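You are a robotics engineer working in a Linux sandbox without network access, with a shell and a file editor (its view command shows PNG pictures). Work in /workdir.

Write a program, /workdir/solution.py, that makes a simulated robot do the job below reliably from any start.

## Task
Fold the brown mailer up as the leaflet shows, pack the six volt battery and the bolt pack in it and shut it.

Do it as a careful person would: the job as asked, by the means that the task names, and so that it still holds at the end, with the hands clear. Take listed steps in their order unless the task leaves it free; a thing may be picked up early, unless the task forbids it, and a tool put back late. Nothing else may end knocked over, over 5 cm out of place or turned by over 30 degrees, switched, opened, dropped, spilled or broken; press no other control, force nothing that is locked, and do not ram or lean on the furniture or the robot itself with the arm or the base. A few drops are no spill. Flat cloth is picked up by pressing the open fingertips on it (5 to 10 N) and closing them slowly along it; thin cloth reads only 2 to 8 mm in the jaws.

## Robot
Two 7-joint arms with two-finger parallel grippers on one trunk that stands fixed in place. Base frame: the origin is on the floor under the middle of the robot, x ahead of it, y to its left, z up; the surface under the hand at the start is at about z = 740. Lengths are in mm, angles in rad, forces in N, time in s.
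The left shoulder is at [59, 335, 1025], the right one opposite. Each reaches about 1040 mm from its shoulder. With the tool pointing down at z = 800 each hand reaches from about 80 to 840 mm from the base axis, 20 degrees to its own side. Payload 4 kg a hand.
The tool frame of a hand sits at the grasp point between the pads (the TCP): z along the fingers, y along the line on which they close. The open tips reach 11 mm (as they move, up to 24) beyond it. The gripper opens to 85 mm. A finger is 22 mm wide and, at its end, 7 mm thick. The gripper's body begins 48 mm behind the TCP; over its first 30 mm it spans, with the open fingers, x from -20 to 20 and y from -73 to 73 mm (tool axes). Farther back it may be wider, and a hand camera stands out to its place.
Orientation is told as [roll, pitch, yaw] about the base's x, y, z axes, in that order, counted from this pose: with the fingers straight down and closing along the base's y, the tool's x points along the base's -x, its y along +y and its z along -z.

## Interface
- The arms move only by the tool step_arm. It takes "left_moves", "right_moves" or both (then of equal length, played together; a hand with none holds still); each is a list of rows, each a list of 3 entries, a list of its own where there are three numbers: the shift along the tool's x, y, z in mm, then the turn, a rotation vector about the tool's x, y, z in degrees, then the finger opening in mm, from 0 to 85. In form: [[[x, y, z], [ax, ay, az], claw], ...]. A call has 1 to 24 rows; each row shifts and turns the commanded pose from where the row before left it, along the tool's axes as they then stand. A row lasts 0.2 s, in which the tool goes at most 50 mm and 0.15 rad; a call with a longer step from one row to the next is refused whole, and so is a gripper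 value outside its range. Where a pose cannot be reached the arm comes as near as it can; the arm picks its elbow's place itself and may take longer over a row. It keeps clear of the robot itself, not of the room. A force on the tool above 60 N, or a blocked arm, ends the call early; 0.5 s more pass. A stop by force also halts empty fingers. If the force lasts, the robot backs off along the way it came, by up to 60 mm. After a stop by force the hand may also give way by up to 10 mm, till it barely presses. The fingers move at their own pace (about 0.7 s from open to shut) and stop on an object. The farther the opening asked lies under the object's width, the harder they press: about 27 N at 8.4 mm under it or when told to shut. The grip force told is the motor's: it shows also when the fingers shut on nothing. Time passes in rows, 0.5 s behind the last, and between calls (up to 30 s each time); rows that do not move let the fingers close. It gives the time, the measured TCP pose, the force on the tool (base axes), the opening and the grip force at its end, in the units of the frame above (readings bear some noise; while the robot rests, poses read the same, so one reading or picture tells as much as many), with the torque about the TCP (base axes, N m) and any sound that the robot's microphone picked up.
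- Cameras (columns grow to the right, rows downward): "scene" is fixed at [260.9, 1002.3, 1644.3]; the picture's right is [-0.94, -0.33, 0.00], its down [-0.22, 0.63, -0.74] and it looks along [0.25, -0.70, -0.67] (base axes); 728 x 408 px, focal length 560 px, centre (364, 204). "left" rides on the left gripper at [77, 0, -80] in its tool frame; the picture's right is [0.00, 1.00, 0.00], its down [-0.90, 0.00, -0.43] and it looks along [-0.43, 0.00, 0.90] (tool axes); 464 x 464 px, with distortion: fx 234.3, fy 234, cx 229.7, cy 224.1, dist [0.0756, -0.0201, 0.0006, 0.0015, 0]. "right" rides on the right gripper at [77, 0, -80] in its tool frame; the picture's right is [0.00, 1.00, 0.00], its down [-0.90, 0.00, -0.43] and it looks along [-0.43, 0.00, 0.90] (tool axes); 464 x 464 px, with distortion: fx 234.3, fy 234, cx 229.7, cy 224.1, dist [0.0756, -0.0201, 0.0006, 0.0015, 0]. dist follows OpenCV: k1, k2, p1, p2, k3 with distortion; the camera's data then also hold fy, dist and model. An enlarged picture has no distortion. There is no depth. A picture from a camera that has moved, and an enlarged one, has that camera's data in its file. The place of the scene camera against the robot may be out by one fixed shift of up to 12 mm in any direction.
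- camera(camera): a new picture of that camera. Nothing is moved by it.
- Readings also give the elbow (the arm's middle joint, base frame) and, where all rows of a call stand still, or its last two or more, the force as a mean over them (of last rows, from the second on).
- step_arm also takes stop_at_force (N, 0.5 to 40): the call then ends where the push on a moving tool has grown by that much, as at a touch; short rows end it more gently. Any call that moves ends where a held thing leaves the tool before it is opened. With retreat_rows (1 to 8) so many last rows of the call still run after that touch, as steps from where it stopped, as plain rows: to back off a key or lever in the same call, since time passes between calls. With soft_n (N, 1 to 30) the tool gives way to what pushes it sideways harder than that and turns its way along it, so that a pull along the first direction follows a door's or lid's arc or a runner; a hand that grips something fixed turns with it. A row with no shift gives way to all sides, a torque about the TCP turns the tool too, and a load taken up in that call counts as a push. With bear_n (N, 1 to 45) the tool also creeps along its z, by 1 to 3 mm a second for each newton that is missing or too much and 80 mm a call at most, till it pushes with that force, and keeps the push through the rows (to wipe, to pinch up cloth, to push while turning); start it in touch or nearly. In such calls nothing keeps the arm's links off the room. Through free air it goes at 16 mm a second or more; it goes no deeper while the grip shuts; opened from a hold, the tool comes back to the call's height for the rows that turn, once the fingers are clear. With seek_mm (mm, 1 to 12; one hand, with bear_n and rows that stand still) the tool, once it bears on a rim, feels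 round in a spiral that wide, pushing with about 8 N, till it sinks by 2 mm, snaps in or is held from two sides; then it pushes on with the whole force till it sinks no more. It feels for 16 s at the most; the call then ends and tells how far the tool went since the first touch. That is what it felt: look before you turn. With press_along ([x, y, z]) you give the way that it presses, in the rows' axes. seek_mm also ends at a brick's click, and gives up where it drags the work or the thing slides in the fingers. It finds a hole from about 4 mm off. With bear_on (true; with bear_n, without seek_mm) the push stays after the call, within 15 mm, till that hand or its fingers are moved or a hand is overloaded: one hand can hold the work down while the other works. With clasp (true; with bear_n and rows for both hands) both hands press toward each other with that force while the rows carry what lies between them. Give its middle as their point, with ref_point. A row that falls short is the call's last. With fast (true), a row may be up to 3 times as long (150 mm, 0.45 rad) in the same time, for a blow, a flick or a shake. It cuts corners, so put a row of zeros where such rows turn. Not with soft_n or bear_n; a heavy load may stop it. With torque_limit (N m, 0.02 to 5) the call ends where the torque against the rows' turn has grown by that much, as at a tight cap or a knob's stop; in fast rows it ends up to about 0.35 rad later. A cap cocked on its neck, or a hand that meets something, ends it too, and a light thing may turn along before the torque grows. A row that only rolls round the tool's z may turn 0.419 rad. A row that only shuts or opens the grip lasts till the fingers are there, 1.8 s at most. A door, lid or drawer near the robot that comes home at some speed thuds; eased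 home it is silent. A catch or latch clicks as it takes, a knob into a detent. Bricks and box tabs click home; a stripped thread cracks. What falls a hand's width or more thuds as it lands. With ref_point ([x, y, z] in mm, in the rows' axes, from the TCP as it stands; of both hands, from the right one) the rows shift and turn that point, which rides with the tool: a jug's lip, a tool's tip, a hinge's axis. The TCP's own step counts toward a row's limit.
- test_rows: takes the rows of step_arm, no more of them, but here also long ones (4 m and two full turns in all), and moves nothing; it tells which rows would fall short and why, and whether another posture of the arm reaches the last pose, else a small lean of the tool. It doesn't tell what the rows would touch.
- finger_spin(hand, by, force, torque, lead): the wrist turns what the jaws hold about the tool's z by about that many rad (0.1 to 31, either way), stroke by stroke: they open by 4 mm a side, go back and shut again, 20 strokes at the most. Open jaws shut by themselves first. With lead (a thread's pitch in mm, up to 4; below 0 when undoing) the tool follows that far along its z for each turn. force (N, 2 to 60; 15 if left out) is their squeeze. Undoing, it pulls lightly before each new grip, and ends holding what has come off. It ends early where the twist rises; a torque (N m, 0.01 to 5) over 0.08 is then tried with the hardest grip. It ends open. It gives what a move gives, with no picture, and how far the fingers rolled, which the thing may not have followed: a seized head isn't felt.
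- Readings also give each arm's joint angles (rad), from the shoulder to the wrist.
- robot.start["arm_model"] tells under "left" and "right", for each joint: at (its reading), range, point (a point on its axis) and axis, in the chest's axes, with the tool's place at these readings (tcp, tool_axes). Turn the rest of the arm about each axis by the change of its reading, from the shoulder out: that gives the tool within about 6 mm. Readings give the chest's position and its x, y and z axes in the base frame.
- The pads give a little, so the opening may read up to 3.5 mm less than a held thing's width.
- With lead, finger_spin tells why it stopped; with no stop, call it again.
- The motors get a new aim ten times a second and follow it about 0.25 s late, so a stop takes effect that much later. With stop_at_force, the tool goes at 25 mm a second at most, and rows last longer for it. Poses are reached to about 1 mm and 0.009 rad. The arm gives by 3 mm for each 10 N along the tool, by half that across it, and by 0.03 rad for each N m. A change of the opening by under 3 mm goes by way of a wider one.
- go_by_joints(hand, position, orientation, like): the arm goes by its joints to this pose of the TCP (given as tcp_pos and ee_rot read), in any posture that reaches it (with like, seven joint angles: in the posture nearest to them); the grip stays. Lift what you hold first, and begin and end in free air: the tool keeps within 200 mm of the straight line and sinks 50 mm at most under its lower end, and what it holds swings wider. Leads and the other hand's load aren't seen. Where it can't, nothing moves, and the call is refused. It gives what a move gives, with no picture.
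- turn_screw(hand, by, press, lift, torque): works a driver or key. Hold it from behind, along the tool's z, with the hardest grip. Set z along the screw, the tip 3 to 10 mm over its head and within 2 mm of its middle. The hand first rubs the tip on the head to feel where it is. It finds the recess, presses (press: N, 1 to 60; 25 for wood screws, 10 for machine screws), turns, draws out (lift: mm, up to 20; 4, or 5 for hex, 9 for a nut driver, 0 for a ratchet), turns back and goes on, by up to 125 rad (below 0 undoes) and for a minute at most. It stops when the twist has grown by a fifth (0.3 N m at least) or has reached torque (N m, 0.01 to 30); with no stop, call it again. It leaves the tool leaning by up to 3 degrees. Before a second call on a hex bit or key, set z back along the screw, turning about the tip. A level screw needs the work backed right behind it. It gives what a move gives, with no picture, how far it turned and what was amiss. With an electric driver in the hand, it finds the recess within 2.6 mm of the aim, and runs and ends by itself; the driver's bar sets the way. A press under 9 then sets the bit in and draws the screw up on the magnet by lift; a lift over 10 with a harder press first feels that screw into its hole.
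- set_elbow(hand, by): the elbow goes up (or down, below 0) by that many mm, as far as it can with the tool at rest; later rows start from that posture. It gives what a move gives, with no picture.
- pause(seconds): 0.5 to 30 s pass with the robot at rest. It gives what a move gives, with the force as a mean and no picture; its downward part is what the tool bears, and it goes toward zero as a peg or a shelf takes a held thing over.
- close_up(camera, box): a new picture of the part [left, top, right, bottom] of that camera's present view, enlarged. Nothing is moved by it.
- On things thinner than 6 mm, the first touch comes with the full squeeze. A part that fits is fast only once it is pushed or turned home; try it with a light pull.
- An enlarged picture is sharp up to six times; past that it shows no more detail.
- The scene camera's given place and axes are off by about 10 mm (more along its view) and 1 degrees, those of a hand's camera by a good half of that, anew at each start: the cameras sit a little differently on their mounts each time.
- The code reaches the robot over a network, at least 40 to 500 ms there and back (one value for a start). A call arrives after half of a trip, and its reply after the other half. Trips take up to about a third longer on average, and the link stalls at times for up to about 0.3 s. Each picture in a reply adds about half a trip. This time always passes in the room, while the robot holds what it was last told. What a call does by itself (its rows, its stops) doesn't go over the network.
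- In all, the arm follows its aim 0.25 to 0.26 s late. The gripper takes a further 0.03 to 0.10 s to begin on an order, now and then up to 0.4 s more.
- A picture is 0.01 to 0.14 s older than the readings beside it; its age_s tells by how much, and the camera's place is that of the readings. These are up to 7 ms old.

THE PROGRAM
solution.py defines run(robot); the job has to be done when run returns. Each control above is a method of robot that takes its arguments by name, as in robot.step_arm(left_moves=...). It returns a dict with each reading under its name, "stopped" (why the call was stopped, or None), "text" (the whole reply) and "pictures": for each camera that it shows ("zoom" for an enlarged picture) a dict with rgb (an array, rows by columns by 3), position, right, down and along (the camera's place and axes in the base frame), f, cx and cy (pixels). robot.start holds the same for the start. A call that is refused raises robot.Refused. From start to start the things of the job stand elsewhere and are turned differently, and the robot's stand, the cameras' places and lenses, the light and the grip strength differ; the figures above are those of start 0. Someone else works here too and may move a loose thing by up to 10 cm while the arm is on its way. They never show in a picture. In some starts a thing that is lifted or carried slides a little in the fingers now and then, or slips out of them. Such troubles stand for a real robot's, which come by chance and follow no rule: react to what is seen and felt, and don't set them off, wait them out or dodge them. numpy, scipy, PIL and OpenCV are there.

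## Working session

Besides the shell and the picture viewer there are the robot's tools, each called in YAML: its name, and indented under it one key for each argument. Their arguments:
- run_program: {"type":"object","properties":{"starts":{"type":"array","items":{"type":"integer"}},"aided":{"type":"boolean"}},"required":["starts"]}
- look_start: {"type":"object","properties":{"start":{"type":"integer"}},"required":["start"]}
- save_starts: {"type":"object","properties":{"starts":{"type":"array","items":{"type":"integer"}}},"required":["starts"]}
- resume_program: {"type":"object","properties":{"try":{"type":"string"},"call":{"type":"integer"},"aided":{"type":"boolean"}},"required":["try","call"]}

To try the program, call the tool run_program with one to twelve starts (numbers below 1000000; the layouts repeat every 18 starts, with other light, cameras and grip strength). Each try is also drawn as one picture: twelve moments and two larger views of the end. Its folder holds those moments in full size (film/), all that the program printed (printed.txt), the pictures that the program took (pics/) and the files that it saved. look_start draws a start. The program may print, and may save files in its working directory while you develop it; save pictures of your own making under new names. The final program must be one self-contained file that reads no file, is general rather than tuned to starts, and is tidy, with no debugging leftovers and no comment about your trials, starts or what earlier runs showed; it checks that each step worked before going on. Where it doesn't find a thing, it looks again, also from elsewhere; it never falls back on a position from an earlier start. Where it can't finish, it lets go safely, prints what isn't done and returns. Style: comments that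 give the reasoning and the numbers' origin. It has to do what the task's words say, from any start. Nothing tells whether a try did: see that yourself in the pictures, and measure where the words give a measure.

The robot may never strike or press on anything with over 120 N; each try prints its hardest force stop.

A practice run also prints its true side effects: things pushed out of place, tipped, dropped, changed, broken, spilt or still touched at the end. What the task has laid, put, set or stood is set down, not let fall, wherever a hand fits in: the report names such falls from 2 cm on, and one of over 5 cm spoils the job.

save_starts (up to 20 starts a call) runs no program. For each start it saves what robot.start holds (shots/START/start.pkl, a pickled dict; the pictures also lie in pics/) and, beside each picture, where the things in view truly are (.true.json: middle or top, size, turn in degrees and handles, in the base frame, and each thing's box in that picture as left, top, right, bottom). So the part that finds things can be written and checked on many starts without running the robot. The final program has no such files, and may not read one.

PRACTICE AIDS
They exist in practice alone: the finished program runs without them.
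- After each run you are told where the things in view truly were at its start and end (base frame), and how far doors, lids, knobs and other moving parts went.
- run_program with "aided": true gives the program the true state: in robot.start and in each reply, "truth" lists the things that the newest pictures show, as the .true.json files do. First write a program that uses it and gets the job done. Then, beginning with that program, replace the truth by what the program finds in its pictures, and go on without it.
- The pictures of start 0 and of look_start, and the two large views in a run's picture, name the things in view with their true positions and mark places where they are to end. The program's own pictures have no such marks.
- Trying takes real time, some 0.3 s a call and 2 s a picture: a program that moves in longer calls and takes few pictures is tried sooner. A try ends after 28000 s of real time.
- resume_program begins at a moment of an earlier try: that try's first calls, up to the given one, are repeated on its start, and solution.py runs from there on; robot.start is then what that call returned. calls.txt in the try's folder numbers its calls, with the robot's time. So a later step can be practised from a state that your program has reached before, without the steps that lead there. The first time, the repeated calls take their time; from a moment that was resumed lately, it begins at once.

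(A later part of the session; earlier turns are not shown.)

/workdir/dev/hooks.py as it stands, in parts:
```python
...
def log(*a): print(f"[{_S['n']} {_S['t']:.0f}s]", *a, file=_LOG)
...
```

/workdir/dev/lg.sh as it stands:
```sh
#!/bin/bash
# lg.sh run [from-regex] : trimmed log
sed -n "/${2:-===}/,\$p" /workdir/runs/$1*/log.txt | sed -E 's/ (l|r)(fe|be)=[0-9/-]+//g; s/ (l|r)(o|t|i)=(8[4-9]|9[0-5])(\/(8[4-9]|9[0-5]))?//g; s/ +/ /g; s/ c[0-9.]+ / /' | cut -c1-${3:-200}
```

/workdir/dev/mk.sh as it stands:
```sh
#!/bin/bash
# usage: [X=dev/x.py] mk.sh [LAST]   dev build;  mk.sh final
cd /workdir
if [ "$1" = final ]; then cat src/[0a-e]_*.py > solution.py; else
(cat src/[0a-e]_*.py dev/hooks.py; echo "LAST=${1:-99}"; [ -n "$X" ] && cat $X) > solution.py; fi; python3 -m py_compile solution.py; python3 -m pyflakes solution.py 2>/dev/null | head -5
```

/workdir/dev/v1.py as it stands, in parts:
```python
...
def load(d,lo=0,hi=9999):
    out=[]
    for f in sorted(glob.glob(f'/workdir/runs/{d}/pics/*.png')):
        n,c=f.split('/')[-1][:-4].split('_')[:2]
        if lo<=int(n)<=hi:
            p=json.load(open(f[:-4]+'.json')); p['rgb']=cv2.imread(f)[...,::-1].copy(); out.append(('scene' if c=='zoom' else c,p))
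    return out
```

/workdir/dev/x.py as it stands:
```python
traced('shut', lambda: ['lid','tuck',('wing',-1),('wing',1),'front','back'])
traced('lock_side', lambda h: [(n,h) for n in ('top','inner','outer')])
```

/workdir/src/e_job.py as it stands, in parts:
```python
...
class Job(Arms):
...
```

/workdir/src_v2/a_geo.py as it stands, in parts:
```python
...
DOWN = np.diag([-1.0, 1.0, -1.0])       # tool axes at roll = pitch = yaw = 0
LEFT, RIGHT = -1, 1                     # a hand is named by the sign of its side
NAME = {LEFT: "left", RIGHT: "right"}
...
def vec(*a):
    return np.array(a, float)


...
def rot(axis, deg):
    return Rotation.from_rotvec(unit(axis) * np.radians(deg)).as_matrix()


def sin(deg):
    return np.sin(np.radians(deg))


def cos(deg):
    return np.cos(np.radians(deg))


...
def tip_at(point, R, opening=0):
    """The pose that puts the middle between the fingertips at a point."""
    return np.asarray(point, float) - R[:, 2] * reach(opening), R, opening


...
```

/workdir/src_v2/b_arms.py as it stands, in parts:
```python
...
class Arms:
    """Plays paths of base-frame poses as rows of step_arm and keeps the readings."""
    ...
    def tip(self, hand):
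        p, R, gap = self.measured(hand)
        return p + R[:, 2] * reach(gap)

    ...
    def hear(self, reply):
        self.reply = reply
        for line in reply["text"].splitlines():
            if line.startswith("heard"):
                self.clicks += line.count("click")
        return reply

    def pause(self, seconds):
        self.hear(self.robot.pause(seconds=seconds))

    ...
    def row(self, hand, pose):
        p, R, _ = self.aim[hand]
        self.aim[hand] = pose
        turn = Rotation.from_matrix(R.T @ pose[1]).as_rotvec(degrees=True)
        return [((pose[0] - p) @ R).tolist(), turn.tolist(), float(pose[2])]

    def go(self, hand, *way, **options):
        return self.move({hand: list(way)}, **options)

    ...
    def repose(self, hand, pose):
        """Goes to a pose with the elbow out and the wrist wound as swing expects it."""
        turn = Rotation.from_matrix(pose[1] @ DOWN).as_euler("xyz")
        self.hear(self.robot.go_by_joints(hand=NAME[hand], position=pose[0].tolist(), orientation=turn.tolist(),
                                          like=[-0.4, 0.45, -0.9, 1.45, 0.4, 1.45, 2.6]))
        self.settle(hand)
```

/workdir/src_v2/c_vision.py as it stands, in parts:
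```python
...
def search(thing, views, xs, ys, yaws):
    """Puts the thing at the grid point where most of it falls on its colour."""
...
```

```bash
cd /workdir && cat > dev/tab.py <<'E'
import re,glob,sys,numpy as np
c=lambda a:np.cos(np.radians(a)); s=lambda a:np.sin(np.radians(a))
for d in sorted(glob.glob('runs/%s*'%sys.argv[1])):
    seq=[];B=None
    def out():
        if seq: print(d[9:],B,' '.join(seq[-int(sys.argv[2]) if len(sys.argv)>2 else -9:]))
    for l in open(d+'/log.txt'):
        if 'look lock_side' in l: out(); B=re.search(r'B=\S+',l).group(0); seq=[]
        m=re.search(r'\|T ([lr])t=(\S+) [lr]i=(\S+) [lr]o=(\S+)',l)
        if m:
            t,i,o=map(float,m.groups()[1:])
            x=93.3+68*c(o)+6.9*c(o+t)+69*c(o+t+i); z=1.5+68*s(o)+6.9*s(o+t)+69*s(o+t+i)
            seq.append('%.1f,%.1f'%(x,z) if x>78 and z<6 else '-')
        if 'click' in l and 'TEXT' in l: seq.append('CLICK')
    out()
E
python3 dev/tab.py 040; python3 dev/tab.py 041 10
```

```text
start0 None -
start0 B=85/85 83.2,3.1 86.9,3.0 86.9,3.0 86.9,3.0 85.7,3.0 85.7,3.0 85.7,3.0 85.7,3.0 84.5,3.0
start0 B=85/85 86.9,3.0 86.9,3.0 87.8,2.3 85.4,2.2 85.4,2.2 85.4,2.2 CLICK 86.4,0.5 -
start0 B=89 82.0,3.0 86.8,2.9 86.8,2.9 86.7,2.6 86.6,2.1 85.4,2.1 85.4,2.1 CLICK 86.4,0.0
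start2 None -
start2 B=83/84 86.6,2.3 87.8,2.3 86.6,2.3 86.6,2.2 85.4,2.2 85.4,2.2 CLICK 87.6,0.4 -
start2 B=89/88 84.5,3.0 86.7,2.4 86.7,2.4 86.6,2.3 86.6,1.9 85.3,1.9 85.3,1.9 CLICK 86.4,0.3
start3 None -
start3 B=84/85 CLICK 86.5,1.7 86.5,1.7 86.5,1.7 85.3,1.7 85.3,1.7 85.3,1.7 86.4,0.0 -
start3 B=85 84.4,2.9 86.8,2.9 86.9,3.0 CLICK 86.5,1.7 86.5,1.7 86.5,1.7 86.5,1.7 86.4,0.3
start5 None -
start5 B=88/88 83.2,3.1 86.9,3.0 86.9,3.0 86.9,3.0 - - - - -
start5 B=86/86 84.5,3.0 86.9,3.0 86.9,3.0 86.9,3.0 83.2,3.0 83.2,3.0 83.2,3.0 83.2,3.0 83.2,3.0
start5 B=86/85 86.9,3.0 86.9,3.1 86.9,3.1 85.4,2.2 85.4,2.2 85.4,2.2 CLICK 86.4,0.7 -
start5 B=85 85.7,3.0 86.9,3.0 86.9,3.0 CLICK 87.7,1.6 85.3,1.6 85.3,1.6 85.3,1.6 86.4,0.3
start7 None -
start7 B=87/87 82.0,3.1 86.9,3.0 86.9,3.0 88.1,3.0 85.7,3.0 85.7,3.0 84.5,3.0 85.7,3.0 84.5,3.0
start7 B=86/87 86.8,2.9 86.9,3.0 86.9,3.0 86.9,3.0 84.4,2.9 84.4,2.9 84.4,2.9 84.4,2.9 83.2,3.0
start7 B=86/86 86.9,3.0 86.9,3.0 86.9,3.0 85.4,2.3 86.6,2.2 86.6,2.2 CLICK 86.4,0.1 -
start7 B=86 86.5,1.7 CLICK 87.7,1.6 87.7,1.6 87.7,1.6 85.3,1.6 85.3,1.6 85.3,1.6 87.6,0.3
start1 None -
start1 B=85/84 - - 86.9,2.7 86.9,3.8 86.9,3.8 - - - - -
start1 B=83/82 - 79.3,3.2 86.9,2.6 86.8,3.8 86.9,3.7 - - - - -
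start1 B=82/81 - 79.2,3.4 86.7,3.0 86.9,3.8 86.9,3.8 - - - - -
start1 B=81/81 - 78.2,3.7 86.8,3.0 86.9,3.8 86.9,3.7 - - - - -
start1 B=82/81 - 78.7,3.6 78.6,3.6 86.9,3.0 86.9,3.8 86.9,3.7 - - - -
start10 None -
start10 B=85/87 - 84.2,3.0 86.8,2.5 86.9,3.8 86.9,3.7 - - - - -
start10 B=83/84 - 80.1,3.2 86.8,2.7 86.9,3.8 86.9,3.8 - - - - -
start10 B=82/83 80.2,3.1 78.6,3.2 86.8,2.1 86.9,3.3 86.9,3.3 - - - - -
start10 B=81/82 - 84.2,3.0 86.8,2.7 86.9,3.8 86.9,3.7 - - - - -
start10 B=81/82 - 78.8,3.2 78.8,3.2 86.9,2.5 86.9,3.3 86.9,3.3 - - - -
start11 None -
start11 B=86/87 - - 86.8,2.4 86.9,3.1 87.0,3.0 85.6,3.0 85.5,3.0 85.5,3.0 85.5,2.9 85.4,3.0
start11 B=86/86 79.8,3.1 85.3,3.0 85.5,3.0 86.9,3.6 86.9,3.5 - - - - -
start11 B=84/84 80.4,3.2 85.0,3.0 86.8,2.5 86.9,3.7 86.8,3.7 - - - - -
start11 B=83/83 - 79.5,3.1 86.8,2.5 86.8,3.5 86.8,3.4 - - - - -
start11 B=82/82 - 79.7,3.2 85.3,3.0 87.0,2.5 86.9,3.8 86.9,3.8 - - - -
start12 None -
start12 B=86/87 78.5,3.5 78.5,3.2 85.4,3.0 86.9,3.2 86.8,3.2 85.5,3.0 85.4,3.0 85.4,3.0 85.4,2.9 85.3,3.0
start12 B=86/86 78.2,3.5 78.9,3.3 86.8,2.4 86.9,3.3 86.9,3.3 83.3,3.0 83.3,3.0 83.2,3.0 83.2,3.0 83.1,3.1
start12 B=85/85 - 78.7,3.2 86.9,1.8 86.9,3.0 86.9,3.0 83.8,3.0 83.7,3.0 83.7,3.0 83.7,2.9 83.6,3.0
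start12 B=85/85 - 79.4,3.3 86.9,2.3 86.9,3.6 86.9,3.5 - - - - -
start12 B=83/84 - 78.8,3.5 78.7,3.6 86.8,1.9 86.9,3.5 86.8,3.5 - - - -
start4 None -
start4 B=87/86 CLICK 86.9,1.7 86.9,1.6 87.0,1.8 87.0,1.7 85.7,1.8 85.7,1.8 85.7,1.8 86.8,-0.0 -
start4 B=85/86 - - CLICK 86.9,1.7 86.9,1.8 87.0,1.7 85.7,1.8 85.7,1.8 85.7,1.8 86.9,-0.0
start6 None -
start6 B=86/87 - 85.5,3.0 86.9,2.9 86.9,2.8 85.6,2.2 85.8,2.2 85.7,2.1 CLICK 86.8,0.3 -
start6 B=86 - - 85.5,3.0 86.9,2.9 86.8,2.7 85.6,2.1 85.6,2.1 85.6,2.0 CLICK 86.9,-0.0
start9 None -
start9 B=87/87 78.4,3.2 86.8,2.6 86.9,2.5 86.9,2.4 85.6,2.1 85.6,2.0 85.7,2.0 CLICK 86.8,0.3 -
start9 B=87 78.7,3.1 78.6,3.2 84.9,3.0 86.8,2.9 86.8,2.7 85.6,2.2 85.6,2.2 85.7,2.1 CLICK 86.9,0.3
```

```bash
cd /workdir && dev/lg.sh 041_start8 '=== 3' 220 | head -30; grep -h edge runs/04[01]_*/log.txt | cut -c1-30; for s in 6 9 10; do echo "## $s"; grep -B3 -A1 "out of reach" runs/041_start$s/log.txt | cut -c1-200; done
```

```text
[36 56s] === 3 folding the front wall
[37 58s] . let_go l F[ 0. -0.6 0.5] g85.1 tip[520.6 116.2 197.9] 
[38 59s] . let_go r F[-0.7 -0.7 -0.6] g84.7 tip[-330.3 119.6 195.8] 
[39 61s] . inspect l F[-0.8 0.5 0.1] g60.5 tip[264.6 18.7 240.6] r F[-0.7 -0.6 1. ] g60.1 tip[-253.9 58.4 240.3] 
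[42 61s] look inspect mf0.000 [535.3 -88.9 94.2] err[ 0.1 -0.8 -0.1] tilt0
[43 64s] . slide l F[ 0.1 -0.9 -0.3] g0.0 tip[158.5 -71.5 88.7] r F[-0.6 0.7 0.7] g0.1 tip[-97.7 235.1 89.1] 
[44 65s] . slide l F[-0.6 0.7 0.3] g0.0 tip[158.8 -75.9 4.8] r F[0.5 0.6 0.7] g0.1 tip[-98.7 234.7 5.2] 
[45 68s] . slide l F[-1.8 1.1 3.9] g0.0 tip[159.4 -75.6 0.1] r F[ 0.4 -0.5 4. ] g0.1 tip[-98.3 234. -0. ] 
[46 73s] . slide l F[0.7 0.1 0. ] g0.0 tip[245.8 261.9 0.2] r F[-1.2 -0.4 4.3] g0.1 tip[-103.2 94. 2.7] 
[47 74s] . slide l F[0.8 2.1 3.8] g0.0 tip[223.7 283.7 -0.1] r F[-0.6 -1.3 3.1] g0.1 tip[-93.1 60.9 2.7] 
[48 76s] . slide l F[ 0.3 0.1 -0.6] g0.0 tip[223.1 281.9 199.8] r F[1.3 0.3 0.2] g0.1 tip[-93.1 62.2 202.1] 
[49 77s] . let_go l F[ 0.7 -1.3 0.3] g0.0 tip[152.9 -68.5 286.7] 
[50 81s] . inspect l F[ 0.4 -1.5 -0.1] g60.0 tip[ 40.5 -259.5 242. ] r F[ 0.5 0. -0.5] g60.5 tip[ 37.8 260. 240.1] 
[53 81s] look inspect mf0.001 [378.8 13.9 166.2] err[ 0.2 -0.4 -0.1] tilt0
[54 86s] . slide l F[-1.2 0.1 0. ] g0.0 tip[158.8 -76.7 90.2] r F[-0.4 0.2 0.8] g0.0 tip[-95. 234.4 89.9] 
[55 88s] . slide l F[-0.5 -0.8 -0.3] g0.0 tip[156.4 -74.8 27.3] r F[ 0.5 -0.7 -0.2] g0.0 tip[-98.4 234.5 5.1] 
[55 88s] FAILED folding the front wall Failed('a pose was out of reach') 
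[56 89s] . let_go l F[ 0.1 -0.3 0.3] g0.0 tip[156.2 -76.7 135.9] 
[57 91s] . let_go r F[-0.9 0.2 -0.5] g0.0 tip[-97.8 232.5 134.7] 
[58 92s] . inspect l F[-0.7 0.6 -0.7] g60.1 tip[ 99.8 -241.7 238.7] r F[ 0.3 0.7 -0.4] g60.6 tip[-23.3 263.8 240.1] 
[61 92s] look inspect mf0.001 [378.9 13.9 166.2] err[ 0.3 -0.4 -0.1] tilt0 rw=-4/0 rt=-4/0
[62 95s] . inspect l F[-0.3 -1.2 -0.2] g60.1 tip[ 101.1 -243.1 239.3] r F[0.3 0.4 1. ] g60.6 tip[-22.2 261.2 240.8] 
[65 95s] look inspect mf0.001 [378.9 13.8 166.2] err[ 0.2 -0.5 -0.1] tilt0 rw=-4/0 rt=-4/0
[66 98s] . slide l F[ 0.4 -0.6 1. ] g0.1 tip[162.7 -77. 90.4] r F[-0.2 -0.1 1.2] g0.0 tip[-99.5 235. 89.4] 
[67 99s] . slide l F[ 0.6 -0.7 -0.6] g0.1 tip[157.3 -74.9 24.8] r F[-0.3 0.2 -0.4] g0.0 tip[-95.5 237.3 1.8] 
[67 99s] FAILED folding the front wall Failed('a pose was out of reach') 
[68 100s] . let_go l F[-0.2 -0.3 -0.1] g0.1 tip[158.6 -74.6 136.6] 
[69 101s] . let_go r F[ 0. -0.9 -1.1] g0.0 tip[-96.4 235.2 138. ] 
[70 103s] . inspect l F[ 0. -0.5 -0.2] g60.5 tip[ 98.9 -243.9 239. ] r F[0.4 0.1 0. ] g60.0 tip[-22.6 264. 241. ] 
[73 103s] look inspect mf0.001 [378.8 13.9 166.2] err[ 0.2 -0.4 -0.1] tilt0 rw=-3/0 rt=-4/0
[12 16s] edge 845.0 [  4.2   3
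[58 88s]   . lift_front_edge l
[59 90s] STOP lift_front_edge 
[59 90s]   . lift_front_edge l
[60 94s]   . lift_front_edge l
[61 95s]   . lift_front_edge l
[12 31s] edge 805.0 [ 1.8 -2.4
[59 114s]   . lift_front_edge 
[60 116s] STOP lift_front_edge
[60 116s]   . lift_front_edge 
[61 121s]   . lift_front_edge 
[62 122s]   . lift_front_edge 
[66 126s]   . lift_front_edge 
[67 127s] STOP lift_front_edge
[67 127s]   . lift_front_edge 
[68 132s]   . lift_front_edge 
[69 133s]   . lift_front_edge 
[12 19s] edge 815.0 [-0.8  0.5
[59 99s]   . lift_front_edge l
[60 101s] STOP lift_front_edge
[60 101s]   . lift_front_edge 
[61 106s]   . lift_front_edge 
[62 107s]   . lift_front_edge 
[66 110s]   . lift_front_edge 
[67 112s] STOP lift_front_edge
[67 112s]   . lift_front_edge 
[68 116s]   . lift_front_edge 
[69 118s]   . lift_front_edge 
[12 19s] edge 745.0 [-1.5 -0.6
[59 99s]   . lift_front_edge l
[60 100s] STOP lift_front_edge
[60 100s]   . lift_front_edge 
[61 105s]   . lift_front_edge 
[62 107s]   . lift_front_edge 
[66 110s]   . lift_front_edge 
[67 111s] STOP lift_front_edge
[67 111s]   . lift_front_edge 
[68 116s]   . lift_front_edge 
[69 117s]   . lift_front_edge 
[12 15s] edge 665.0 [-0.9 -0.5
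[70 100s]   . lift_front_edge 
[71 101s] STOP lift_front_edge
[71 101s]   . lift_front_edge 
[72 106s]   . lift_front_edge 
[73 107s]   . lift_front_edge 
[77 108s]   . lift_front_edge 
[78 109s] STOP lift_front_edge
[78 109s]   . lift_front_edge 
[79 114s]   . lift_front_edge 
[80 115s]   . lift_front_edge 
[12 18s] edge 735.0 [-0.3  6.5
[71 112s]   . lift_front_edge 
[72 113s] STOP lift_front_edge
[72 113s]   . lift_front_edge 
[73 117s]   . lift_front_edge 
[74 119s]   . lift_front_edge 
[12 31s] edge 775.0 [ 1.6 -1. 
[47 77s]   . lift_front_edge l
[48 78s] STOP lift_front_edge 
[48 78s]   . lift_front_edge l
[49 83s]   . lift_front_edge l
[50 85s]   . lift_front_edge l
[54 87s]   . lift_front_edge l
[55 88s] STOP lift_front_edge 
[55 88s]   . lift_front_edge l
[56 93s]   . lift_front_edge l
[57 94s]   . lift_front_edge l
[12 16s] edge 770.0 [ 0.3 -1.1
[70 101s]   . lift_front_edge 
[71 102s] STOP lift_front_edge
[71 102s]   . lift_front_edge 
[72 106s]   . lift_front_edge 
[73 108s]   . lift_front_edge 
[77 110s]   . lift_front_edge 
[78 112s] STOP lift_front_edge
[78 112s]   . lift_front_edge 
[79 116s]   . lift_front_edge 
[80 117s]   . lift_front_edge 
[12 16s] edge 720.0 [-1.4 -1.8
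[65 96s]   . lift_front_edge l
[66 97s] STOP lift_front_edge 
[66 97s]   . lift_front_edge l
[67 102s]   . lift_front_edge 
[68 104s]   . lift_front_edge 
[72 106s]   . lift_front_edge 
[73 108s] STOP lift_front_edge
[73 108s]   . lift_front_edge 
[74 112s]   . lift_front_edge 
[75 113s]   . lift_front_edge 
[12 31s] edge 745.0 [-5.2 -1.8
[58 94s]   . lift_front_edge l
[59 95s] STOP lift_front_edge 
[59 95s]   . lift_front_edge l
[60 99s]   . lift_front_edge l
[61 101s]   . lift_front_edge 
[65 103s]   . lift_front_edge 
[66 104s] STOP lift_front_edge
[66 104s]   . lift_front_edge 
[67 108s]   . lift_front_edge 
[68 109s]   . lift_front_edge 
[12 33s] edge 720.0 [  0.2  -8
[46 89s]   . lift_front_edge l
[47 90s] STOP lift_front_edge 
[47 90s]   . lift_front_edge l
[48 95s]   . lift_front_edge l
[49 96s]   . lift_front_edge l
[53 99s]   . lift_front_edge l
[54 101s] STOP lift_front_edge
[54 101s]   . lift_front_edge 
[55 106s]   . lift_front_edge 
[56 107s]   . lift_front_edge 
[12 16s] edge 725.0 [2.2 0.7 3
[65 80s]   . lift_front_edge l
[66 82s] STOP lift_front_edge 
[66 82s]   . lift_front_edge l
[67 86s]   . lift_front_edge l
[68 87s]   . lift_front_edge l
[72 90s]   . lift_front_edge l
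[73 91s] STOP lift_front_edge 
[73 91s]   . lift_front_edge l
[74 95s]   . lift_front_edge l
[75 96s]   . lift_front_edge l
[12 17s] edge 665.0 [ 5.3 -7.9
[24 36s] edge 755.0 [-1.8 -3.7
[82 136s]   . lift_front_edge 
[83 137s] STOP lift_front_edge
[83 137s]   . lift_front_edge 
[84 142s]   . lift_front_edge 
[85 143s]   . lift_front_edge 
[89 146s]   . lift_front_edge 
[90 147s] STOP lift_front_edge
[90 147s]   . lift_front_edge 
[91 152s]   . lift_front_edge 
[92 153s]   . lift_front_edge 
## 6
[79 102s]   . fold_front l F[-3.1  7.7 10.6] g0.0 tip[ 20.8 -17.4  30.9] 
[81 111s]   . fold_front l F[-0.6 -0.9 -0.3] g0.0 tip[ 20.4 -83.3  47.9] 
[82 112s]   . fold_front l F[ 0.4 -1.1  0.4] g0.0 tip[ 20.5 -82.5 137.5] r F[0.1 0.7 0. ] g0.1 tip[-0.6 29.1 81.5] 
[82 112s] FAILED folding the front wall Failed('a pose was out of reach') 
[83 113s]   . let_go l F[ 0.7 -0.3 -0.4] g0.0 tip[  19.1 -133.2  211.8] 
--
[115 182s] STOP let_go  in row 4 (left hand): the held thing left the tool; the commanded pose is now the 
[115 182s]   . let_go l F[-2.7  0.7 -6.5] g71.8 tip[-192.6   -0.5    5.4] 
[116 184s]   . let_go l F[ 0.1 -0.1 -0.4] g71.8 tip[-205.7    5.5  161.4] 
[116 184s] FAILED folding the back wall Failed('a pose was out of reach') 
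[117 185s]   . let_go l F[-0.1 -0.5  0.6] g71.8 tip[-203.1    6.3  251.7] 
## 9
[96 160s]   . fold_front l F[-2.4  9.6 13.5] g0.0 tip[ 19.8 -18.6  28.5] 
[98 169s]   . fold_front l F[0.2 0.2 0. ] g0.0 tip[ 20.1 -85.1  46. ] 
[99 170s]   . fold_front l F[-0.3 -0.8 -0.5] g0.0 tip[ 19.9 -87.1 136.4] r F[-0.3 -1.1  0.4] g0.3 tip[-0.  29.9 81.1] 
[99 170s] FAILED folding the front wall Failed('a pose was out of reach') 
[100 172s]   . let_go l F[0.3 0.  0.2] g0.0 tip[  18.9 -138.   211.7] 
## 10
[84 123s]   . fold_front l F[-3.7  8.3 13.1] g0.0 tip[ 20.1 -18.4  29.2] 
[86 132s]   . fold_front l F[1.4 0.2 0.5] g0.0 tip[ 20.3 -84.1  47.5] 
[87 134s]   . fold_front l F[-0.2  0.  -0.3] g0.0 tip[ 19.  -84.4 137.1] r F[-0.4  0.1 -0.2] g0.3 tip[ 1.3 27.7 80.4] 
[87 134s] FAILED folding the front wall Failed('a pose was out of reach') 
[88 135s]   . let_go l F[-0.1  0.4 -0.3] g0.0 tip[  18.5 -136.5  210.5] 
```

```bash
cd /workdir && cat > dev/x_reach.py <<'E'
def run(robot):
    j = Job(robot); JOB.append(j)
    for h in NAME: j.repose(h, (vec(450, -h * 260, 1120), DOWN))
    print(robot.start['chest position'])
    first = True
    for h in (LEFT,):
      for yaw, lean in ((20, 0), (20, 12), (60, 0), (110, 0), (-20, 0)):
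        print('hand', h, 'yaw', yaw, 'lean', lean)
        for x in (160, 200, 240, 280):
            o = []
            for y in (-20, 50, 120, 190, 260):
                R = rot(Y, lean) @ rot(Z, -h * yaw) @ DOWN
                keep = j.aim[h]
                rows = [j.row(h, tip_at((x, -h * y, 830), R)), j.row(h, tip_at((x, -h * y, 740), R))]
                j.aim[h] = keep
                r = robot.test_rows(**{NAME[h] + '_moves': rows})
                t = r['text']
                if 'short' in t and first: print(t[:600]); first = False
                import re
                m = re.findall(r'(\d+) mm', t)
                o.append('/'.join(m) or 'ok')
            print(x, o)
E
X=dev/x_reach.py dev/mk.sh
```

```text
(no output)
```

run_program:
  starts: [8]
  aided: true

```text
start 8: the program ran to its end; ended at 17 s after 102 calls; force stops 0; side effects: none; picture: runs/042_start8/film.png
truly, at the start (base frame, mm): brown mailer middle [535.0, -88.0, 741.0], turned 94.0 degrees; six volt battery middle [382.0, 199.0, 752.0], turned 78.0 degrees; brown mailer inside top [531.0, -88.0, 743.0], turned 94.0 degrees; bolt pack middle [440.0, -371.0, 749.0], turned 16.0 degrees; brown mailer right inner wall middle [520.0, 113.0, 741.0], turned to 0.0 degrees (shut 90.0, open 0.0); brown mailer right wall top middle [523.0, 76.0, 741.0], turned to 0.0 degrees (shut 90.0, open 0.0); brown mailer right outer wall middle [526.0, 39.0, 741.0], turned to -0.0 degrees (shut 90.0, open 0.0); brown mailer right front ear middle [613.0, 32.0, 741.0], turned to -0.0 degrees (shut 90.0, open 0.0); brown mailer right back ear middle [441.0, 19.0, 741.0], turned to 0.0 degrees (shut 90.0, open 0.0); brown mailer right lid wing middle [354.0, 6.0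, 741.0], turned to 0.0 degrees (shut 90.0, open 0.0); brown mailer front wall middle [623.0, -81.0, 741.0], turned to 0.0 degrees (shut 90.0, open 0.0); leaflet middle [779.0, -35.0, 873.0], turned -79.0 degrees; brown mailer back wall middle [447.0, -95.0, 741.0], turned to -0.0 degrees (shut 90.0, open 0.0); brown mailer left back ear middle [457.0, -208.0, 741.0], turned to 0.0 degrees (shut 90.0, open 0.0); brown mailer left inner wall middle [550.0, -289.0, 741.0], turned to 0.0 degrees (shut 90.0, open 0.0); brown mailer left wall top middle [548.0, -252.0, 741.0], turned to 0.0 degrees (shut 90.0, open 0.0)
truly, at the end (base frame, mm): brown mailer middle [535.0, -88.0, 741.0], turned 94.0 degrees; six volt battery middle [382.0, 199.0, 752.0], turned 78.0 degrees; brown mailer inside top [531.0, -88.0, 743.0], turned 94.0 degrees; bolt pack middle [440.0, -371.0, 749.0], turned 16.0 degrees; brown mailer left back ear middle [457.0, -208.0, 741.0], turned to 0.0 degrees (shut 90.0, open 0.0); brown mailer left lid wing middle [370.0, -208.0, 741.0], turned to 0.0 degrees (shut 90.0, open 0.0); brown mailer left wall top middle [548.0, -252.0, 741.0], turned to 0.0 degrees (shut 90.0, open 0.0); brown mailer left inner wall middle [550.0, -289.0, 741.0], turned to 0.0 degrees (shut 90.0, open 0.0); brown mailer left outer wall middle [545.0, -215.0, 741.0], turned to -0.0 degrees (shut 90.0, open 0.0); brown mailer right inner wall middle [520.0, 113.0, 741.0], turned to 0.0 degrees (shut 90.0, open 0.0); brown mailer back wall middle [447.0, -95.0, 741.0], turned to -0.0 degrees (shut 90.0, open 0.0); brown mailer lid middle [361.0, -101.0, 741.0], turned to -0.0 degrees (shut 90.0, open 0.0); brown mailer left front ear middle [630.0, -195.0, 741.0], turned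 to -0.0 degrees (shut 90.0, open 0.0); brown mailer right wall top middle [523.0, 76.0, 741.0], turned to 0.0 degrees (shut 90.0, open 0.0); brown mailer tuck flap middle [279.0, -107.0, 741.0], turned to -0.0 degrees (shut 90.0, open 0.0); brown mailer right outer wall middle [526.0, 39.0, 741.0], turned to -0.0 degrees (shut 90.0, open 0.0)
truly, parts that move: brown mailer right inner wall turns from 90 (shut) to 0 (open) degrees: 0 at the start, 0 to 0 on the way, 0 at the end; brown mailer right wall top turns from 90 (shut) to 0 (open) degrees: 0 at the start, 0 to 0 on the way, 0 at the end; brown mailer right outer wall turns from 90 (shut) to 0 (open) degrees: -0 at the start, -0 to -0 on the way, -0 at the end; brown mailer right front ear turns from 90 (shut) to 0 (open) degrees: -0 at the start, -0 to -0 on the way, -0 at the end; brown mailer right back ear turns from 90 (shut) to 0 (open) degrees: 0 at the start, 0 to 0 on the way, 0 at the end; brown mailer right lid wing turns from 90 (shut) to 0 (open) degrees: 0 at the start, 0 to 0 on the way, 0 at the end; brown mailer front wall turns from 90 (shut) to 0 (open) degrees: 0 at the start, 0 to 0 on the way, 0 at the end; brown mailer back wall turns from 90 (shut) to 0 (open) degrees: -0 at the start, -0 to -0 on the way, -0 at the end
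[-0.1, 0.1, 1024.7]
hand -1 yaw 20 lean 0
left hand would fall short: row 1, 2 (row 1: joint 4 at its end (1 is at the shoulder); short by 20.0 mm and 0.017 rad; no clear posture reaches the last pose from here; it does with the tool turned by [0.105, 0.244, 0.0] rad about the base axes)
160 ['ok', 'ok', 'ok', '0', '0']
200 ['ok', 'ok', 'ok', '0', '0']
240 ['ok', 'ok', 'ok', 'ok', '0']
280 ['ok', 'ok', 'ok', 'ok', 'ok']
hand -1 yaw 20 lean 12
160 ['ok', 'ok', 'ok', '0', '0']
200 ['ok', 'ok', 'ok', 'ok', '0']
240 ['ok', 'ok', 'ok', 'ok', 'ok']
280 ['ok', 'ok', 'ok', 'ok', 'ok']
hand -1 yaw 60 lean 0
160 ['ok', 'ok', 'ok', '0', '0']
200 ['ok', 'ok', 'ok', '0', '0']
240 ['ok', 'ok', 'ok', '0', '0']
280 ['ok', 'ok', 'ok', 'ok', 'ok']
hand -1 yaw 110 lean 0
160 ['ok', 'ok', 'ok', '0', '0']
200 ['ok', 'ok', 'ok', '0', '0']
240 ['ok', 'ok', 'ok', '0', '0']
280 ['ok', 'ok', 'ok', 'ok', 'ok']
hand -1 yaw -20 lean 0
160 ['ok', 'ok', 'ok', '0', '0']
200 ['ok', 'ok', 'ok', '0', '0']
240 ['ok', 'ok', 'ok', 'ok', '0']
280 ['ok', 'ok', 'ok', 'ok', 'ok']
```

```bash
cd /workdir && ls runs/041_start8 | head -20; sed -n 53,57p runs/041_start8/calls.txt | cut -c1-400; ls runs/041_start8/film | head -3; ls runs/041_start8/pics | sed -n 20,30p
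```

```text
calls.txt
film
film.png
free.png
log.txt
look042.jpg
look053.jpg
look061.jpg
look065.jpg
look073.jpg
look077.jpg
look085.jpg
look089.jpg
look097.jpg
look101.jpg
look109.jpg
pics
printed.txt
solution.py
53 81.8 s close_up
54 86.2 s step_arm
55 88.0 s step_arm
56 89.2 s step_arm
57 90.7 s step_arm
00_0s.png
01_17s.png
02_29s.png
014_zoom.png
018_left.json
018_left.png
029_left.json
029_left.png
033_right.json
033_right.png
044_right.json
044_right.png
049_left.json
049_left.png
```

```bash
cd /workdir && cat > dev/x_reach2.py <<'E'
def run(robot):
    j = Job(robot); JOB.append(j)
    h = LEFT
    print(robot.start['left_joint angles'], robot.start['left_elbow'], robot.start['left_tcp_pos'])
    def test(tag):
      for yaw, lean in ((20, 0), (20, 10), (20, 20)):
        R = rot(Y, lean) @ rot(Z, -h * yaw) @ DOWN
        keep = j.aim[h]
        rows = [j.row(h, tip_at((245, 124, 830), R)), j.row(h, tip_at((245, 124, 740), R))]
        j.aim[h] = keep
        print(tag, yaw, lean, robot.test_rows(left_moves=rows)['text'][:260])
    test('now')
    j.go(h, tip_at((245, 124, 745), rot(Z, 20) @ DOWN)) if 0 else None
    r = j.hear(robot.set_elbow(hand='left', by=-80)); print(r['left_joint angles'], r['left_elbow']); test('down')
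    r = j.hear(robot.set_elbow(hand='left', by=160)); print(r['left_joint angles'], r['left_elbow']); test('up')
    print([ (d['range']) for d in []])
E
X=dev/x_reach2.py dev/mk.sh; python3 -c "
import pickle,glob
s=pickle.load(open(glob.glob('shots/*/start.pkl')[0],'rb'))
m=s['arm_model']['left']; print(m.keys() if isinstance(m,dict) else type(m))
print(m)" | cut -c1-1500
```

```text
dict_keys(['at', 'range', 'point', 'axis', 'slides', 'tcp', 'tool_axes'])
{'at': [-0.50021, 0.8121, -1.24634, 1.40377, 0.76498, 1.45595, 2.41623], 'range': [[-3.05433, 3.05433], [-2.19911, 2.19911], [-3.05433, 3.05433], [0.03491, 2.53073], [-3.05433, 3.05433], [-2.04204, 2.04204], [-3.05433, 3.05433]], 'point': [[60.0, 330.0, -128.4], [57.4, 334.7, 0.0], [188.3, 413.5, 144.7], [319.7, 483.0, 293.8], [472.0, 342.0, 274.5], [550.7, 272.1, 262.4], [550.7, 271.9, 95.0]], 'axis': [[0.0, 0.0, -1.0], [-0.4796, 0.8775, 0.0], [0.6369, 0.3481, 0.6879], [0.4192, 0.5925, -0.6879], [0.7439, -0.6585, -0.1138], [0.6628, 0.7488, 0.0003], [0.0007, -0.0003, -1.0]], 'slides': [False, False, False, False, False, False, False], 'tcp': [550.8, 271.9, -47.1], 'tool_axes': [[-1.0, -0.0007, -0.0007], [-0.0007, 1.0, -0.0003], [0.0007, -0.0003, -1.0]]}
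```

resume_program:
  try: "041_start8"
  call: 54
  aided: true

```text
start 8: the program crashed; ended at 85 s after 0 calls; force stops 0; side effects: none; picture: runs/043_start8/film.png
truly, at the start (base frame, mm): brown mailer middle [535.0, -88.0, 741.0], turned 94.0 degrees; six volt battery middle [382.0, 199.0, 752.0], turned 78.0 degrees; brown mailer inside top [531.0, -88.0, 743.0], turned 94.0 degrees; bolt pack middle [440.0, -371.0, 749.0], turned 16.0 degrees; brown mailer right inner wall middle [520.0, 113.0, 741.0], turned to 0.0 degrees (shut 90.0, open 0.0); brown mailer right wall top middle [523.0, 76.0, 741.0], turned to 0.0 degrees (shut 90.0, open 0.0); brown mailer right outer wall middle [526.0, 39.0, 741.0], turned to -0.0 degrees (shut 90.0, open 0.0); brown mailer right front ear middle [613.0, 32.0, 741.0], turned to -0.0 degrees (shut 90.0, open 0.0); brown mailer right back ear middle [441.0, 19.0, 741.0], turned to 0.0 degrees (shut 90.0, open 0.0); brown mailer right lid wing middle [354.0, 6.0, 741.0], turned to 0.0 degrees (shut 90.0, open 0.0); brown mailer front wall middle [623.0, -81.0, 741.0], turned to 0.0 degrees (shut 90.0, open 0.0); leaflet middle [779.0, -35.0, 873.0], turned -79.0 degrees; brown mailer back wall middle [447.0, -95.0, 741.0], turned to -0.0 degrees (shut 90.0, open 0.0); brown mailer left back ear middle [457.0, -208.0, 741.0], turned to 0.0 degrees (shut 90.0, open 0.0); brown mailer left inner wall middle [550.0, -289.0, 741.0], turned to 0.0 degrees (shut 90.0, open 0.0); brown mailer left wall top middle [548.0, -252.0, 741.0], turned to 0.0 degrees (shut 90.0, open 0.0)
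truly, at the end (base frame, mm): brown mailer middle [377.0, 10.0, 741.0], turned 165.0 degrees; six volt battery middle [385.0, 428.0, 752.0], turned 20.0 degrees; brown mailer inside top [376.0, 6.0, 743.0], turned 165.0 degrees; bolt pack middle [439.0, -425.0, 749.0], turned 160.0 degrees; brown mailer right front ear middle [290.0, 124.0, 742.0], turned to 0.2 degrees (shut 90.0, open 0.0); brown mailer left lid wing middle [434.0, -186.0, 742.0], turned to -0.0 degrees (shut 90.0, open 0.0); brown mailer right wall top middle [218.0, 54.0, 742.0], turned to 0.0 degrees (shut 90.0, open 0.0); brown mailer right outer wall middle [254.0, 44.0, 742.0], turned to 0.0 degrees (shut 90.0, open 0.0); brown mailer right inner wall middle [183.0, 63.0, 742.0], turned to 0.1 degrees (shut 90.0, open 0.0); brown mailer tuck flap middle [309.0, -238.0, 742.0], turned to 0.3 degrees (shut 90.0, open 0.0); brown mailer lid middle [331.0, -158.0, 742.0], turned to 0.0 degrees (shut 90.0, open 0.0); brown mailer left back ear middle [464.0, -103.0, 742.0], turned to 0.0 degrees (shut 90.0, open 0.0); brown mailer front wall middle [400.0, 95.0, 742.0], turned to 0.1 degrees (shut 90.0, open 0.0); brown mailer right back ear middle [244.0, -43.0, 742.0], turned to 0.1 degrees (shut 90.0, open 0.0); brown mailer back wall middle [354.0, -75.0, 741.0], turned to -0.0 degrees (shut 90.0, open 0.0); brown mailer right lid wing middle [228.0, -130.0, 742.0], turned to 0.0 degrees (shut 90.0, open 0.0)
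truly, parts that move: brown mailer right inner wall turns from 90 (shut) to 0 (open) degrees: 0 at the start, 0 to 0.1 on the way, 0.1 at the end; brown mailer right wall top turns from 90 (shut) to 0 (open) degrees: 0 at the start, 0 to 0.1 on the way, 0 at the end; brown mailer right outer wall turns from 90 (shut) to 0 (open) degrees: -0 at the start, -0 to -0 on the way, 0 at the end; brown mailer right front ear turns from 90 (shut) to 0 (open) degrees: -0 at the start, -0 to 0.2 on the way, 0.2 at the end; brown mailer right back ear turns from 90 (shut) to 0 (open) degrees: 0 at the start, 0 to 0.1 on the way, 0.1 at the end; brown mailer right lid wing turns from 90 (shut) to 0 (open) degrees: 0 at the start, 0 to 0 on the way, 0 at the end; brown mailer front wall turns from 90 (shut) to 0 (open) degrees: 0 at the start, 0 to 0.1 on the way, 0.1 at the end; brown mailer back wall turns from 90 (shut) to 0 (open) degrees: -0 at the start, -0 to -0 on the way, -0 at the end
Traceback (most recent call last):
  File "solution.py", line 1430, in run
    j = Job(robot); JOB.append(j)
  File "solution.py", line 639, in __init__
    self.scene = View(self.cameras["scene"], robot.start["pictures"]["scene"])
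                                             ~~~~~~~~~~~~~~~~~~~~~~~^^^^^^^^^
KeyError: 'scene'
```

```bash
cd /workdir && sed -i 's/j = Job(robot); JOB.append(j)/j = Arms(robot)/' dev/x_reach2.py && X=dev/x_reach2.py dev/mk.sh
```

```text
(no output)
```

resume_program:
  try: "041_start8"
  call: 54

```text
start 8: the program ran to its end; ended at 91 s after 11 calls; force stops 0; side effects: none; picture: runs/044_start8/film.png
truly, at the start (base frame, mm): brown mailer middle [535.0, -88.0, 741.0], turned 94.0 degrees; six volt battery middle [382.0, 199.0, 752.0], turned 78.0 degrees; brown mailer inside top [531.0, -88.0, 743.0], turned 94.0 degrees; bolt pack middle [440.0, -371.0, 749.0], turned 16.0 degrees; brown mailer right inner wall middle [520.0, 113.0, 741.0], turned to 0.0 degrees (shut 90.0, open 0.0); brown mailer right wall top middle [523.0, 76.0, 741.0], turned to 0.0 degrees (shut 90.0, open 0.0); brown mailer right outer wall middle [526.0, 39.0, 741.0], turned to -0.0 degrees (shut 90.0, open 0.0); brown mailer right front ear middle [613.0, 32.0, 741.0], turned to -0.0 degrees (shut 90.0, open 0.0); brown mailer right back ear middle [441.0, 19.0, 741.0], turned to 0.0 degrees (shut 90.0, open 0.0); brown mailer right lid wing middle [354.0, 6.0, 741.0], turned to 0.0 degrees (shut 90.0, open 0.0); brown mailer front wall middle [623.0, -81.0, 741.0], turned to 0.0 degrees (shut 90.0, open 0.0); leaflet middle [779.0, -35.0, 873.0], turned -79.0 degrees; brown mailer back wall middle [447.0, -95.0, 741.0], turned to -0.0 degrees (shut 90.0, open 0.0); brown mailer left back ear middle [457.0, -208.0, 741.0], turned to 0.0 degrees (shut 90.0, open 0.0); brown mailer left inner wall middle [550.0, -289.0, 741.0], turned to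 0.0 degrees (shut 90.0, open 0.0); brown mailer left wall top middle [548.0, -252.0, 741.0], turned to 0.0 degrees (shut 90.0, open 0.0)
truly, at the end (base frame, mm): brown mailer middle [377.0, 10.0, 741.0], turned 165.0 degrees; six volt battery middle [385.0, 428.0, 752.0], turned 20.0 degrees; brown mailer inside top [376.0, 6.0, 743.0], turned 165.0 degrees; bolt pack middle [439.0, -425.0, 749.0], turned 160.0 degrees; brown mailer right front ear middle [290.0, 124.0, 742.0], turned to 0.2 degrees (shut 90.0, open 0.0); brown mailer left lid wing middle [434.0, -186.0, 742.0], turned to -0.0 degrees (shut 90.0, open 0.0); brown mailer right wall top middle [218.0, 54.0, 742.0], turned to 0.0 degrees (shut 90.0, open 0.0); brown mailer right outer wall middle [254.0, 44.0, 742.0], turned to 0.0 degrees (shut 90.0, open 0.0); brown mailer right inner wall middle [183.0, 63.0, 742.0], turned to 0.1 degrees (shut 90.0, open 0.0); brown mailer tuck flap middle [309.0, -238.0, 742.0], turned to 0.3 degrees (shut 90.0, open 0.0); brown mailer lid middle [331.0, -158.0, 742.0], turned to 0.0 degrees (shut 90.0, open 0.0); brown mailer left back ear middle [464.0, -103.0, 742.0], turned to 0.0 degrees (shut 90.0, open 0.0); brown mailer front wall middle [400.0, 95.0, 742.0], turned to 0.1 degrees (shut 90.0, open 0.0); brown mailer right back ear middle [244.0, -43.0, 742.0], turned to 0.1 degrees (shut 90.0, open 0.0); brown mailer back wall middle [354.0, -75.0, 741.0], turned to -0.0 degrees (shut 90.0, open 0.0); brown mailer right lid wing middle [228.0, -130.0, 742.0], turned to 0.0 degrees (shut 90.0, open 0.0)
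truly, parts that move: brown mailer right inner wall turns from 90 (shut) to 0 (open) degrees: 0 at the start, 0 to 0.1 on the way, 0.1 at the end; brown mailer right wall top turns from 90 (shut) to 0 (open) degrees: 0 at the start, 0 to 0 on the way, 0 at the end; brown mailer right outer wall turns from 90 (shut) to 0 (open) degrees: -0 at the start, -0 to -0 on the way, 0 at the end; brown mailer right front ear turns from 90 (shut) to 0 (open) degrees: -0 at the start, -0 to 0.2 on the way, 0.2 at the end; brown mailer right back ear turns from 90 (shut) to 0 (open) degrees: 0 at the start, 0 to 0.1 on the way, 0.1 at the end; brown mailer right lid wing turns from 90 (shut) to 0 (open) degrees: 0 at the start, 0 to 0 on the way, 0 at the end; brown mailer front wall turns from 90 (shut) to 0 (open) degrees: 0 at the start, 0 to 0.1 on the way, 0.1 at the end; brown mailer back wall turns from 90 (shut) to 0 (open) degrees: -0 at the start, -0 to -0 on the way, -0 at the end
[1.665, 0.396, 1.065, 2.349, -0.557, 0.672, 2.604] [55.5, 164.4, 1413.6] [243.6, 126.5, 853.7]
now 20 0 every row is in reach
now 20 10 every row is in reach
now 20 20 every row is in reach
[1.848, 0.628, 1.459, 2.356, -0.833, 0.901, 2.971] [0.4, 82.3, 1361.4]
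down 20 0 every row is in reach
down 20 10 every row is in reach
down 20 20 every row is in reach
[1.4, 0.298, 0.689, 2.344, -0.332, 0.592, 2.335] [87.9, 205.6, 1424.2]
up 20 0 every row is in reach
up 20 10 every row is in reach
up 20 20 every row is in reach
[]
```

```bash
cd /workdir && cat > dev/x_reach2.py <<'E'
def run(robot):
    j = Arms(robot)
    h = LEFT
    def show(tag): print(tag, j.tip(h), j.reply['left_joint angles'], j.reply['left_elbow'], j.reply['stopped'], [l for l in j.reply['text'].splitlines() if not l.startswith(('left_','right_','chest','time'))])
    def down(tag, lean=0):
        R = rot(Y, lean) @ rot(Z, 20) @ DOWN
        j.go(h, tip_at((243, 126, 830), R))
        try: j.go(h, tip_at((243, 126, 745), R))
        except Failed as e: print(e)
        show(tag)
        j.pause(1); show('  later')
        j.go(h, tip_at((243, 126, 830), R))
    down('plain')
    down('lean', 15)
    j.go(h, tip_at((400, 260, 1000), DOWN))
    j.repose(h, (vec(450, 260, 1120), DOWN)); show('repose')
    j.go(h, tip_at((400, 260, 1000), DOWN)); show('mid')
    down('plain')
    down('lean', 15)
E
X=dev/x_reach2.py dev/mk.sh
```

```text
(no output)
```

resume_program:
  try: "041_start8"
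  call: 54

```text
start 8: the program ran to its end; ended at 114 s after 19 calls; force stops 0; side effects: none; picture: runs/045_start8/film.png
truly, at the start (base frame, mm): brown mailer middle [535.0, -88.0, 741.0], turned 94.0 degrees; six volt battery middle [382.0, 199.0, 752.0], turned 78.0 degrees; brown mailer inside top [531.0, -88.0, 743.0], turned 94.0 degrees; bolt pack middle [440.0, -371.0, 749.0], turned 16.0 degrees; brown mailer right inner wall middle [520.0, 113.0, 741.0], turned to 0.0 degrees (shut 90.0, open 0.0); brown mailer right wall top middle [523.0, 76.0, 741.0], turned to 0.0 degrees (shut 90.0, open 0.0); brown mailer right outer wall middle [526.0, 39.0, 741.0], turned to -0.0 degrees (shut 90.0, open 0.0); brown mailer right front ear middle [613.0, 32.0, 741.0], turned to -0.0 degrees (shut 90.0, open 0.0); brown mailer right back ear middle [441.0, 19.0, 741.0], turned to 0.0 degrees (shut 90.0, open 0.0); brown mailer right lid wing middle [354.0, 6.0, 741.0], turned to 0.0 degrees (shut 90.0, open 0.0); brown mailer front wall middle [623.0, -81.0, 741.0], turned to 0.0 degrees (shut 90.0, open 0.0); leaflet middle [779.0, -35.0, 873.0], turned -79.0 degrees; brown mailer back wall middle [447.0, -95.0, 741.0], turned to -0.0 degrees (shut 90.0, open 0.0); brown mailer left back ear middle [457.0, -208.0, 741.0], turned to 0.0 degrees (shut 90.0, open 0.0); brown mailer left inner wall middle [550.0, -289.0, 741.0], turned to 0.0 degrees (shut 90.0, open 0.0); brown mailer left wall top middle [548.0, -252.0, 741.0], turned to 0.0 degrees (shut 90.0, open 0.0)
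truly, at the end (base frame, mm): brown mailer middle [377.0, 10.0, 741.0], turned 165.0 degrees; six volt battery middle [385.0, 428.0, 752.0], turned 20.0 degrees; brown mailer inside top [376.0, 6.0, 743.0], turned 165.0 degrees; bolt pack middle [439.0, -425.0, 749.0], turned 160.0 degrees; brown mailer right front ear middle [290.0, 124.0, 742.0], turned to 0.2 degrees (shut 90.0, open 0.0); brown mailer left lid wing middle [434.0, -186.0, 742.0], turned to -0.0 degrees (shut 90.0, open 0.0); brown mailer right wall top middle [218.0, 54.0, 742.0], turned to 0.0 degrees (shut 90.0, open 0.0); brown mailer right outer wall middle [254.0, 44.0, 742.0], turned to 0.0 degrees (shut 90.0, open 0.0); brown mailer right inner wall middle [183.0, 63.0, 742.0], turned to 0.1 degrees (shut 90.0, open 0.0); brown mailer tuck flap middle [309.0, -238.0, 742.0], turned to 0.3 degrees (shut 90.0, open 0.0); brown mailer lid middle [331.0, -158.0, 742.0], turned to 0.0 degrees (shut 90.0, open 0.0); brown mailer left back ear middle [464.0, -103.0, 742.0], turned to 0.0 degrees (shut 90.0, open 0.0); brown mailer front wall middle [400.0, 95.0, 742.0], turned to 0.1 degrees (shut 90.0, open 0.0); brown mailer right back ear middle [244.0, -43.0, 742.0], turned to 0.1 degrees (shut 90.0, open 0.0); brown mailer back wall middle [354.0, -75.0, 741.0], turned to -0.0 degrees (shut 90.0, open 0.0); brown mailer right lid wing middle [228.0, -130.0, 742.0], turned to 0.0 degrees (shut 90.0, open 0.0)
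truly, parts that move: brown mailer right inner wall turns from 90 (shut) to 0 (open) degrees: 0 at the start, 0 to 0.1 on the way, 0.1 at the end; brown mailer right wall top turns from 90 (shut) to 0 (open) degrees: 0 at the start, 0 to 0 on the way, 0 at the end; brown mailer right outer wall turns from 90 (shut) to 0 (open) degrees: -0 at the start, -0 to -0 on the way, 0 at the end; brown mailer right front ear turns from 90 (shut) to 0 (open) degrees: -0 at the start, -0 to 0.2 on the way, 0.2 at the end; brown mailer right back ear turns from 90 (shut) to 0 (open) degrees: 0 at the start, 0 to 0.1 on the way, 0.1 at the end; brown mailer right lid wing turns from 90 (shut) to 0 (open) degrees: 0 at the start, 0 to 0 on the way, 0 at the end; brown mailer front wall turns from 90 (shut) to 0 (open) degrees: 0 at the start, 0 to 0.1 on the way, 0.1 at the end; brown mailer back wall turns from 90 (shut) to 0 (open) degrees: -0 at the start, -0 to -0 on the way, -0 at the end
plain [244.6 125.4 745.5] [1.316, 0.599, 0.648, 2.429, -1.037, 0.4, 3.04] [127.1, 97.3, 1371.7] None ["left joints allow a turn about the tool's z of: [2.443, -6.283]"]
  later [244.5 125.  745.9] [1.312, 0.595, 0.644, 2.431, -1.042, 0.4, 3.046] [126.4, 98.7, 1372.6] None []
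lean [243.6 125.9 742.8] [0.99, 0.663, 0.471, 2.231, -0.716, 0.672, 2.864] [205.7, 116.0, 1353.8] None ["left joints allow a turn about the tool's z of: [2.269, -6.283]"]
  later [244.5 125.  742.7] [0.988, 0.66, 0.468, 2.232, -0.721, 0.667, 2.868] [206.7, 115.4, 1353.7] None []
repose [ 450.3  260.1 1095.7] [-0.504, 0.319, -0.965, 1.379, 0.264, 1.574, 2.707] [164.0, 401.4, 1424.7] None []
mid [ 399.1  261.3 1000.6] [-0.613, 0.23, -0.981, 1.78, 0.206, 1.237, 2.717] [127.8, 390.2, 1434.4] None ["left joints allow a turn about the tool's z of: [1.396, -5.934]"]
plain [243.3 124.7 743.7] [0.665, 0.557, -0.227, 2.407, 0.565, 0.225, 1.381] [237.4, 198.3, 1382.9] None ["left joints allow a turn about the tool's z of: [2.443, -6.283]"]
  later [243.6 124.6 743.8] [0.668, 0.555, -0.225, 2.407, 0.567, 0.223, 1.381] [237.4, 198.3, 1382.9] None []
lean [242.1 125.1 745.8] [0.279, 0.696, -0.503, 2.197, 0.271, 0.541, 1.827] [320.3, 262.9, 1351.9] None ["left joints allow a turn about the tool's z of: [2.269, -6.283]"]
  later [242.2 125.1 745.7] [0.283, 0.695, -0.501, 2.201, 0.272, 0.538, 1.826] [315.0, 264.0, 1351.1] None []
```

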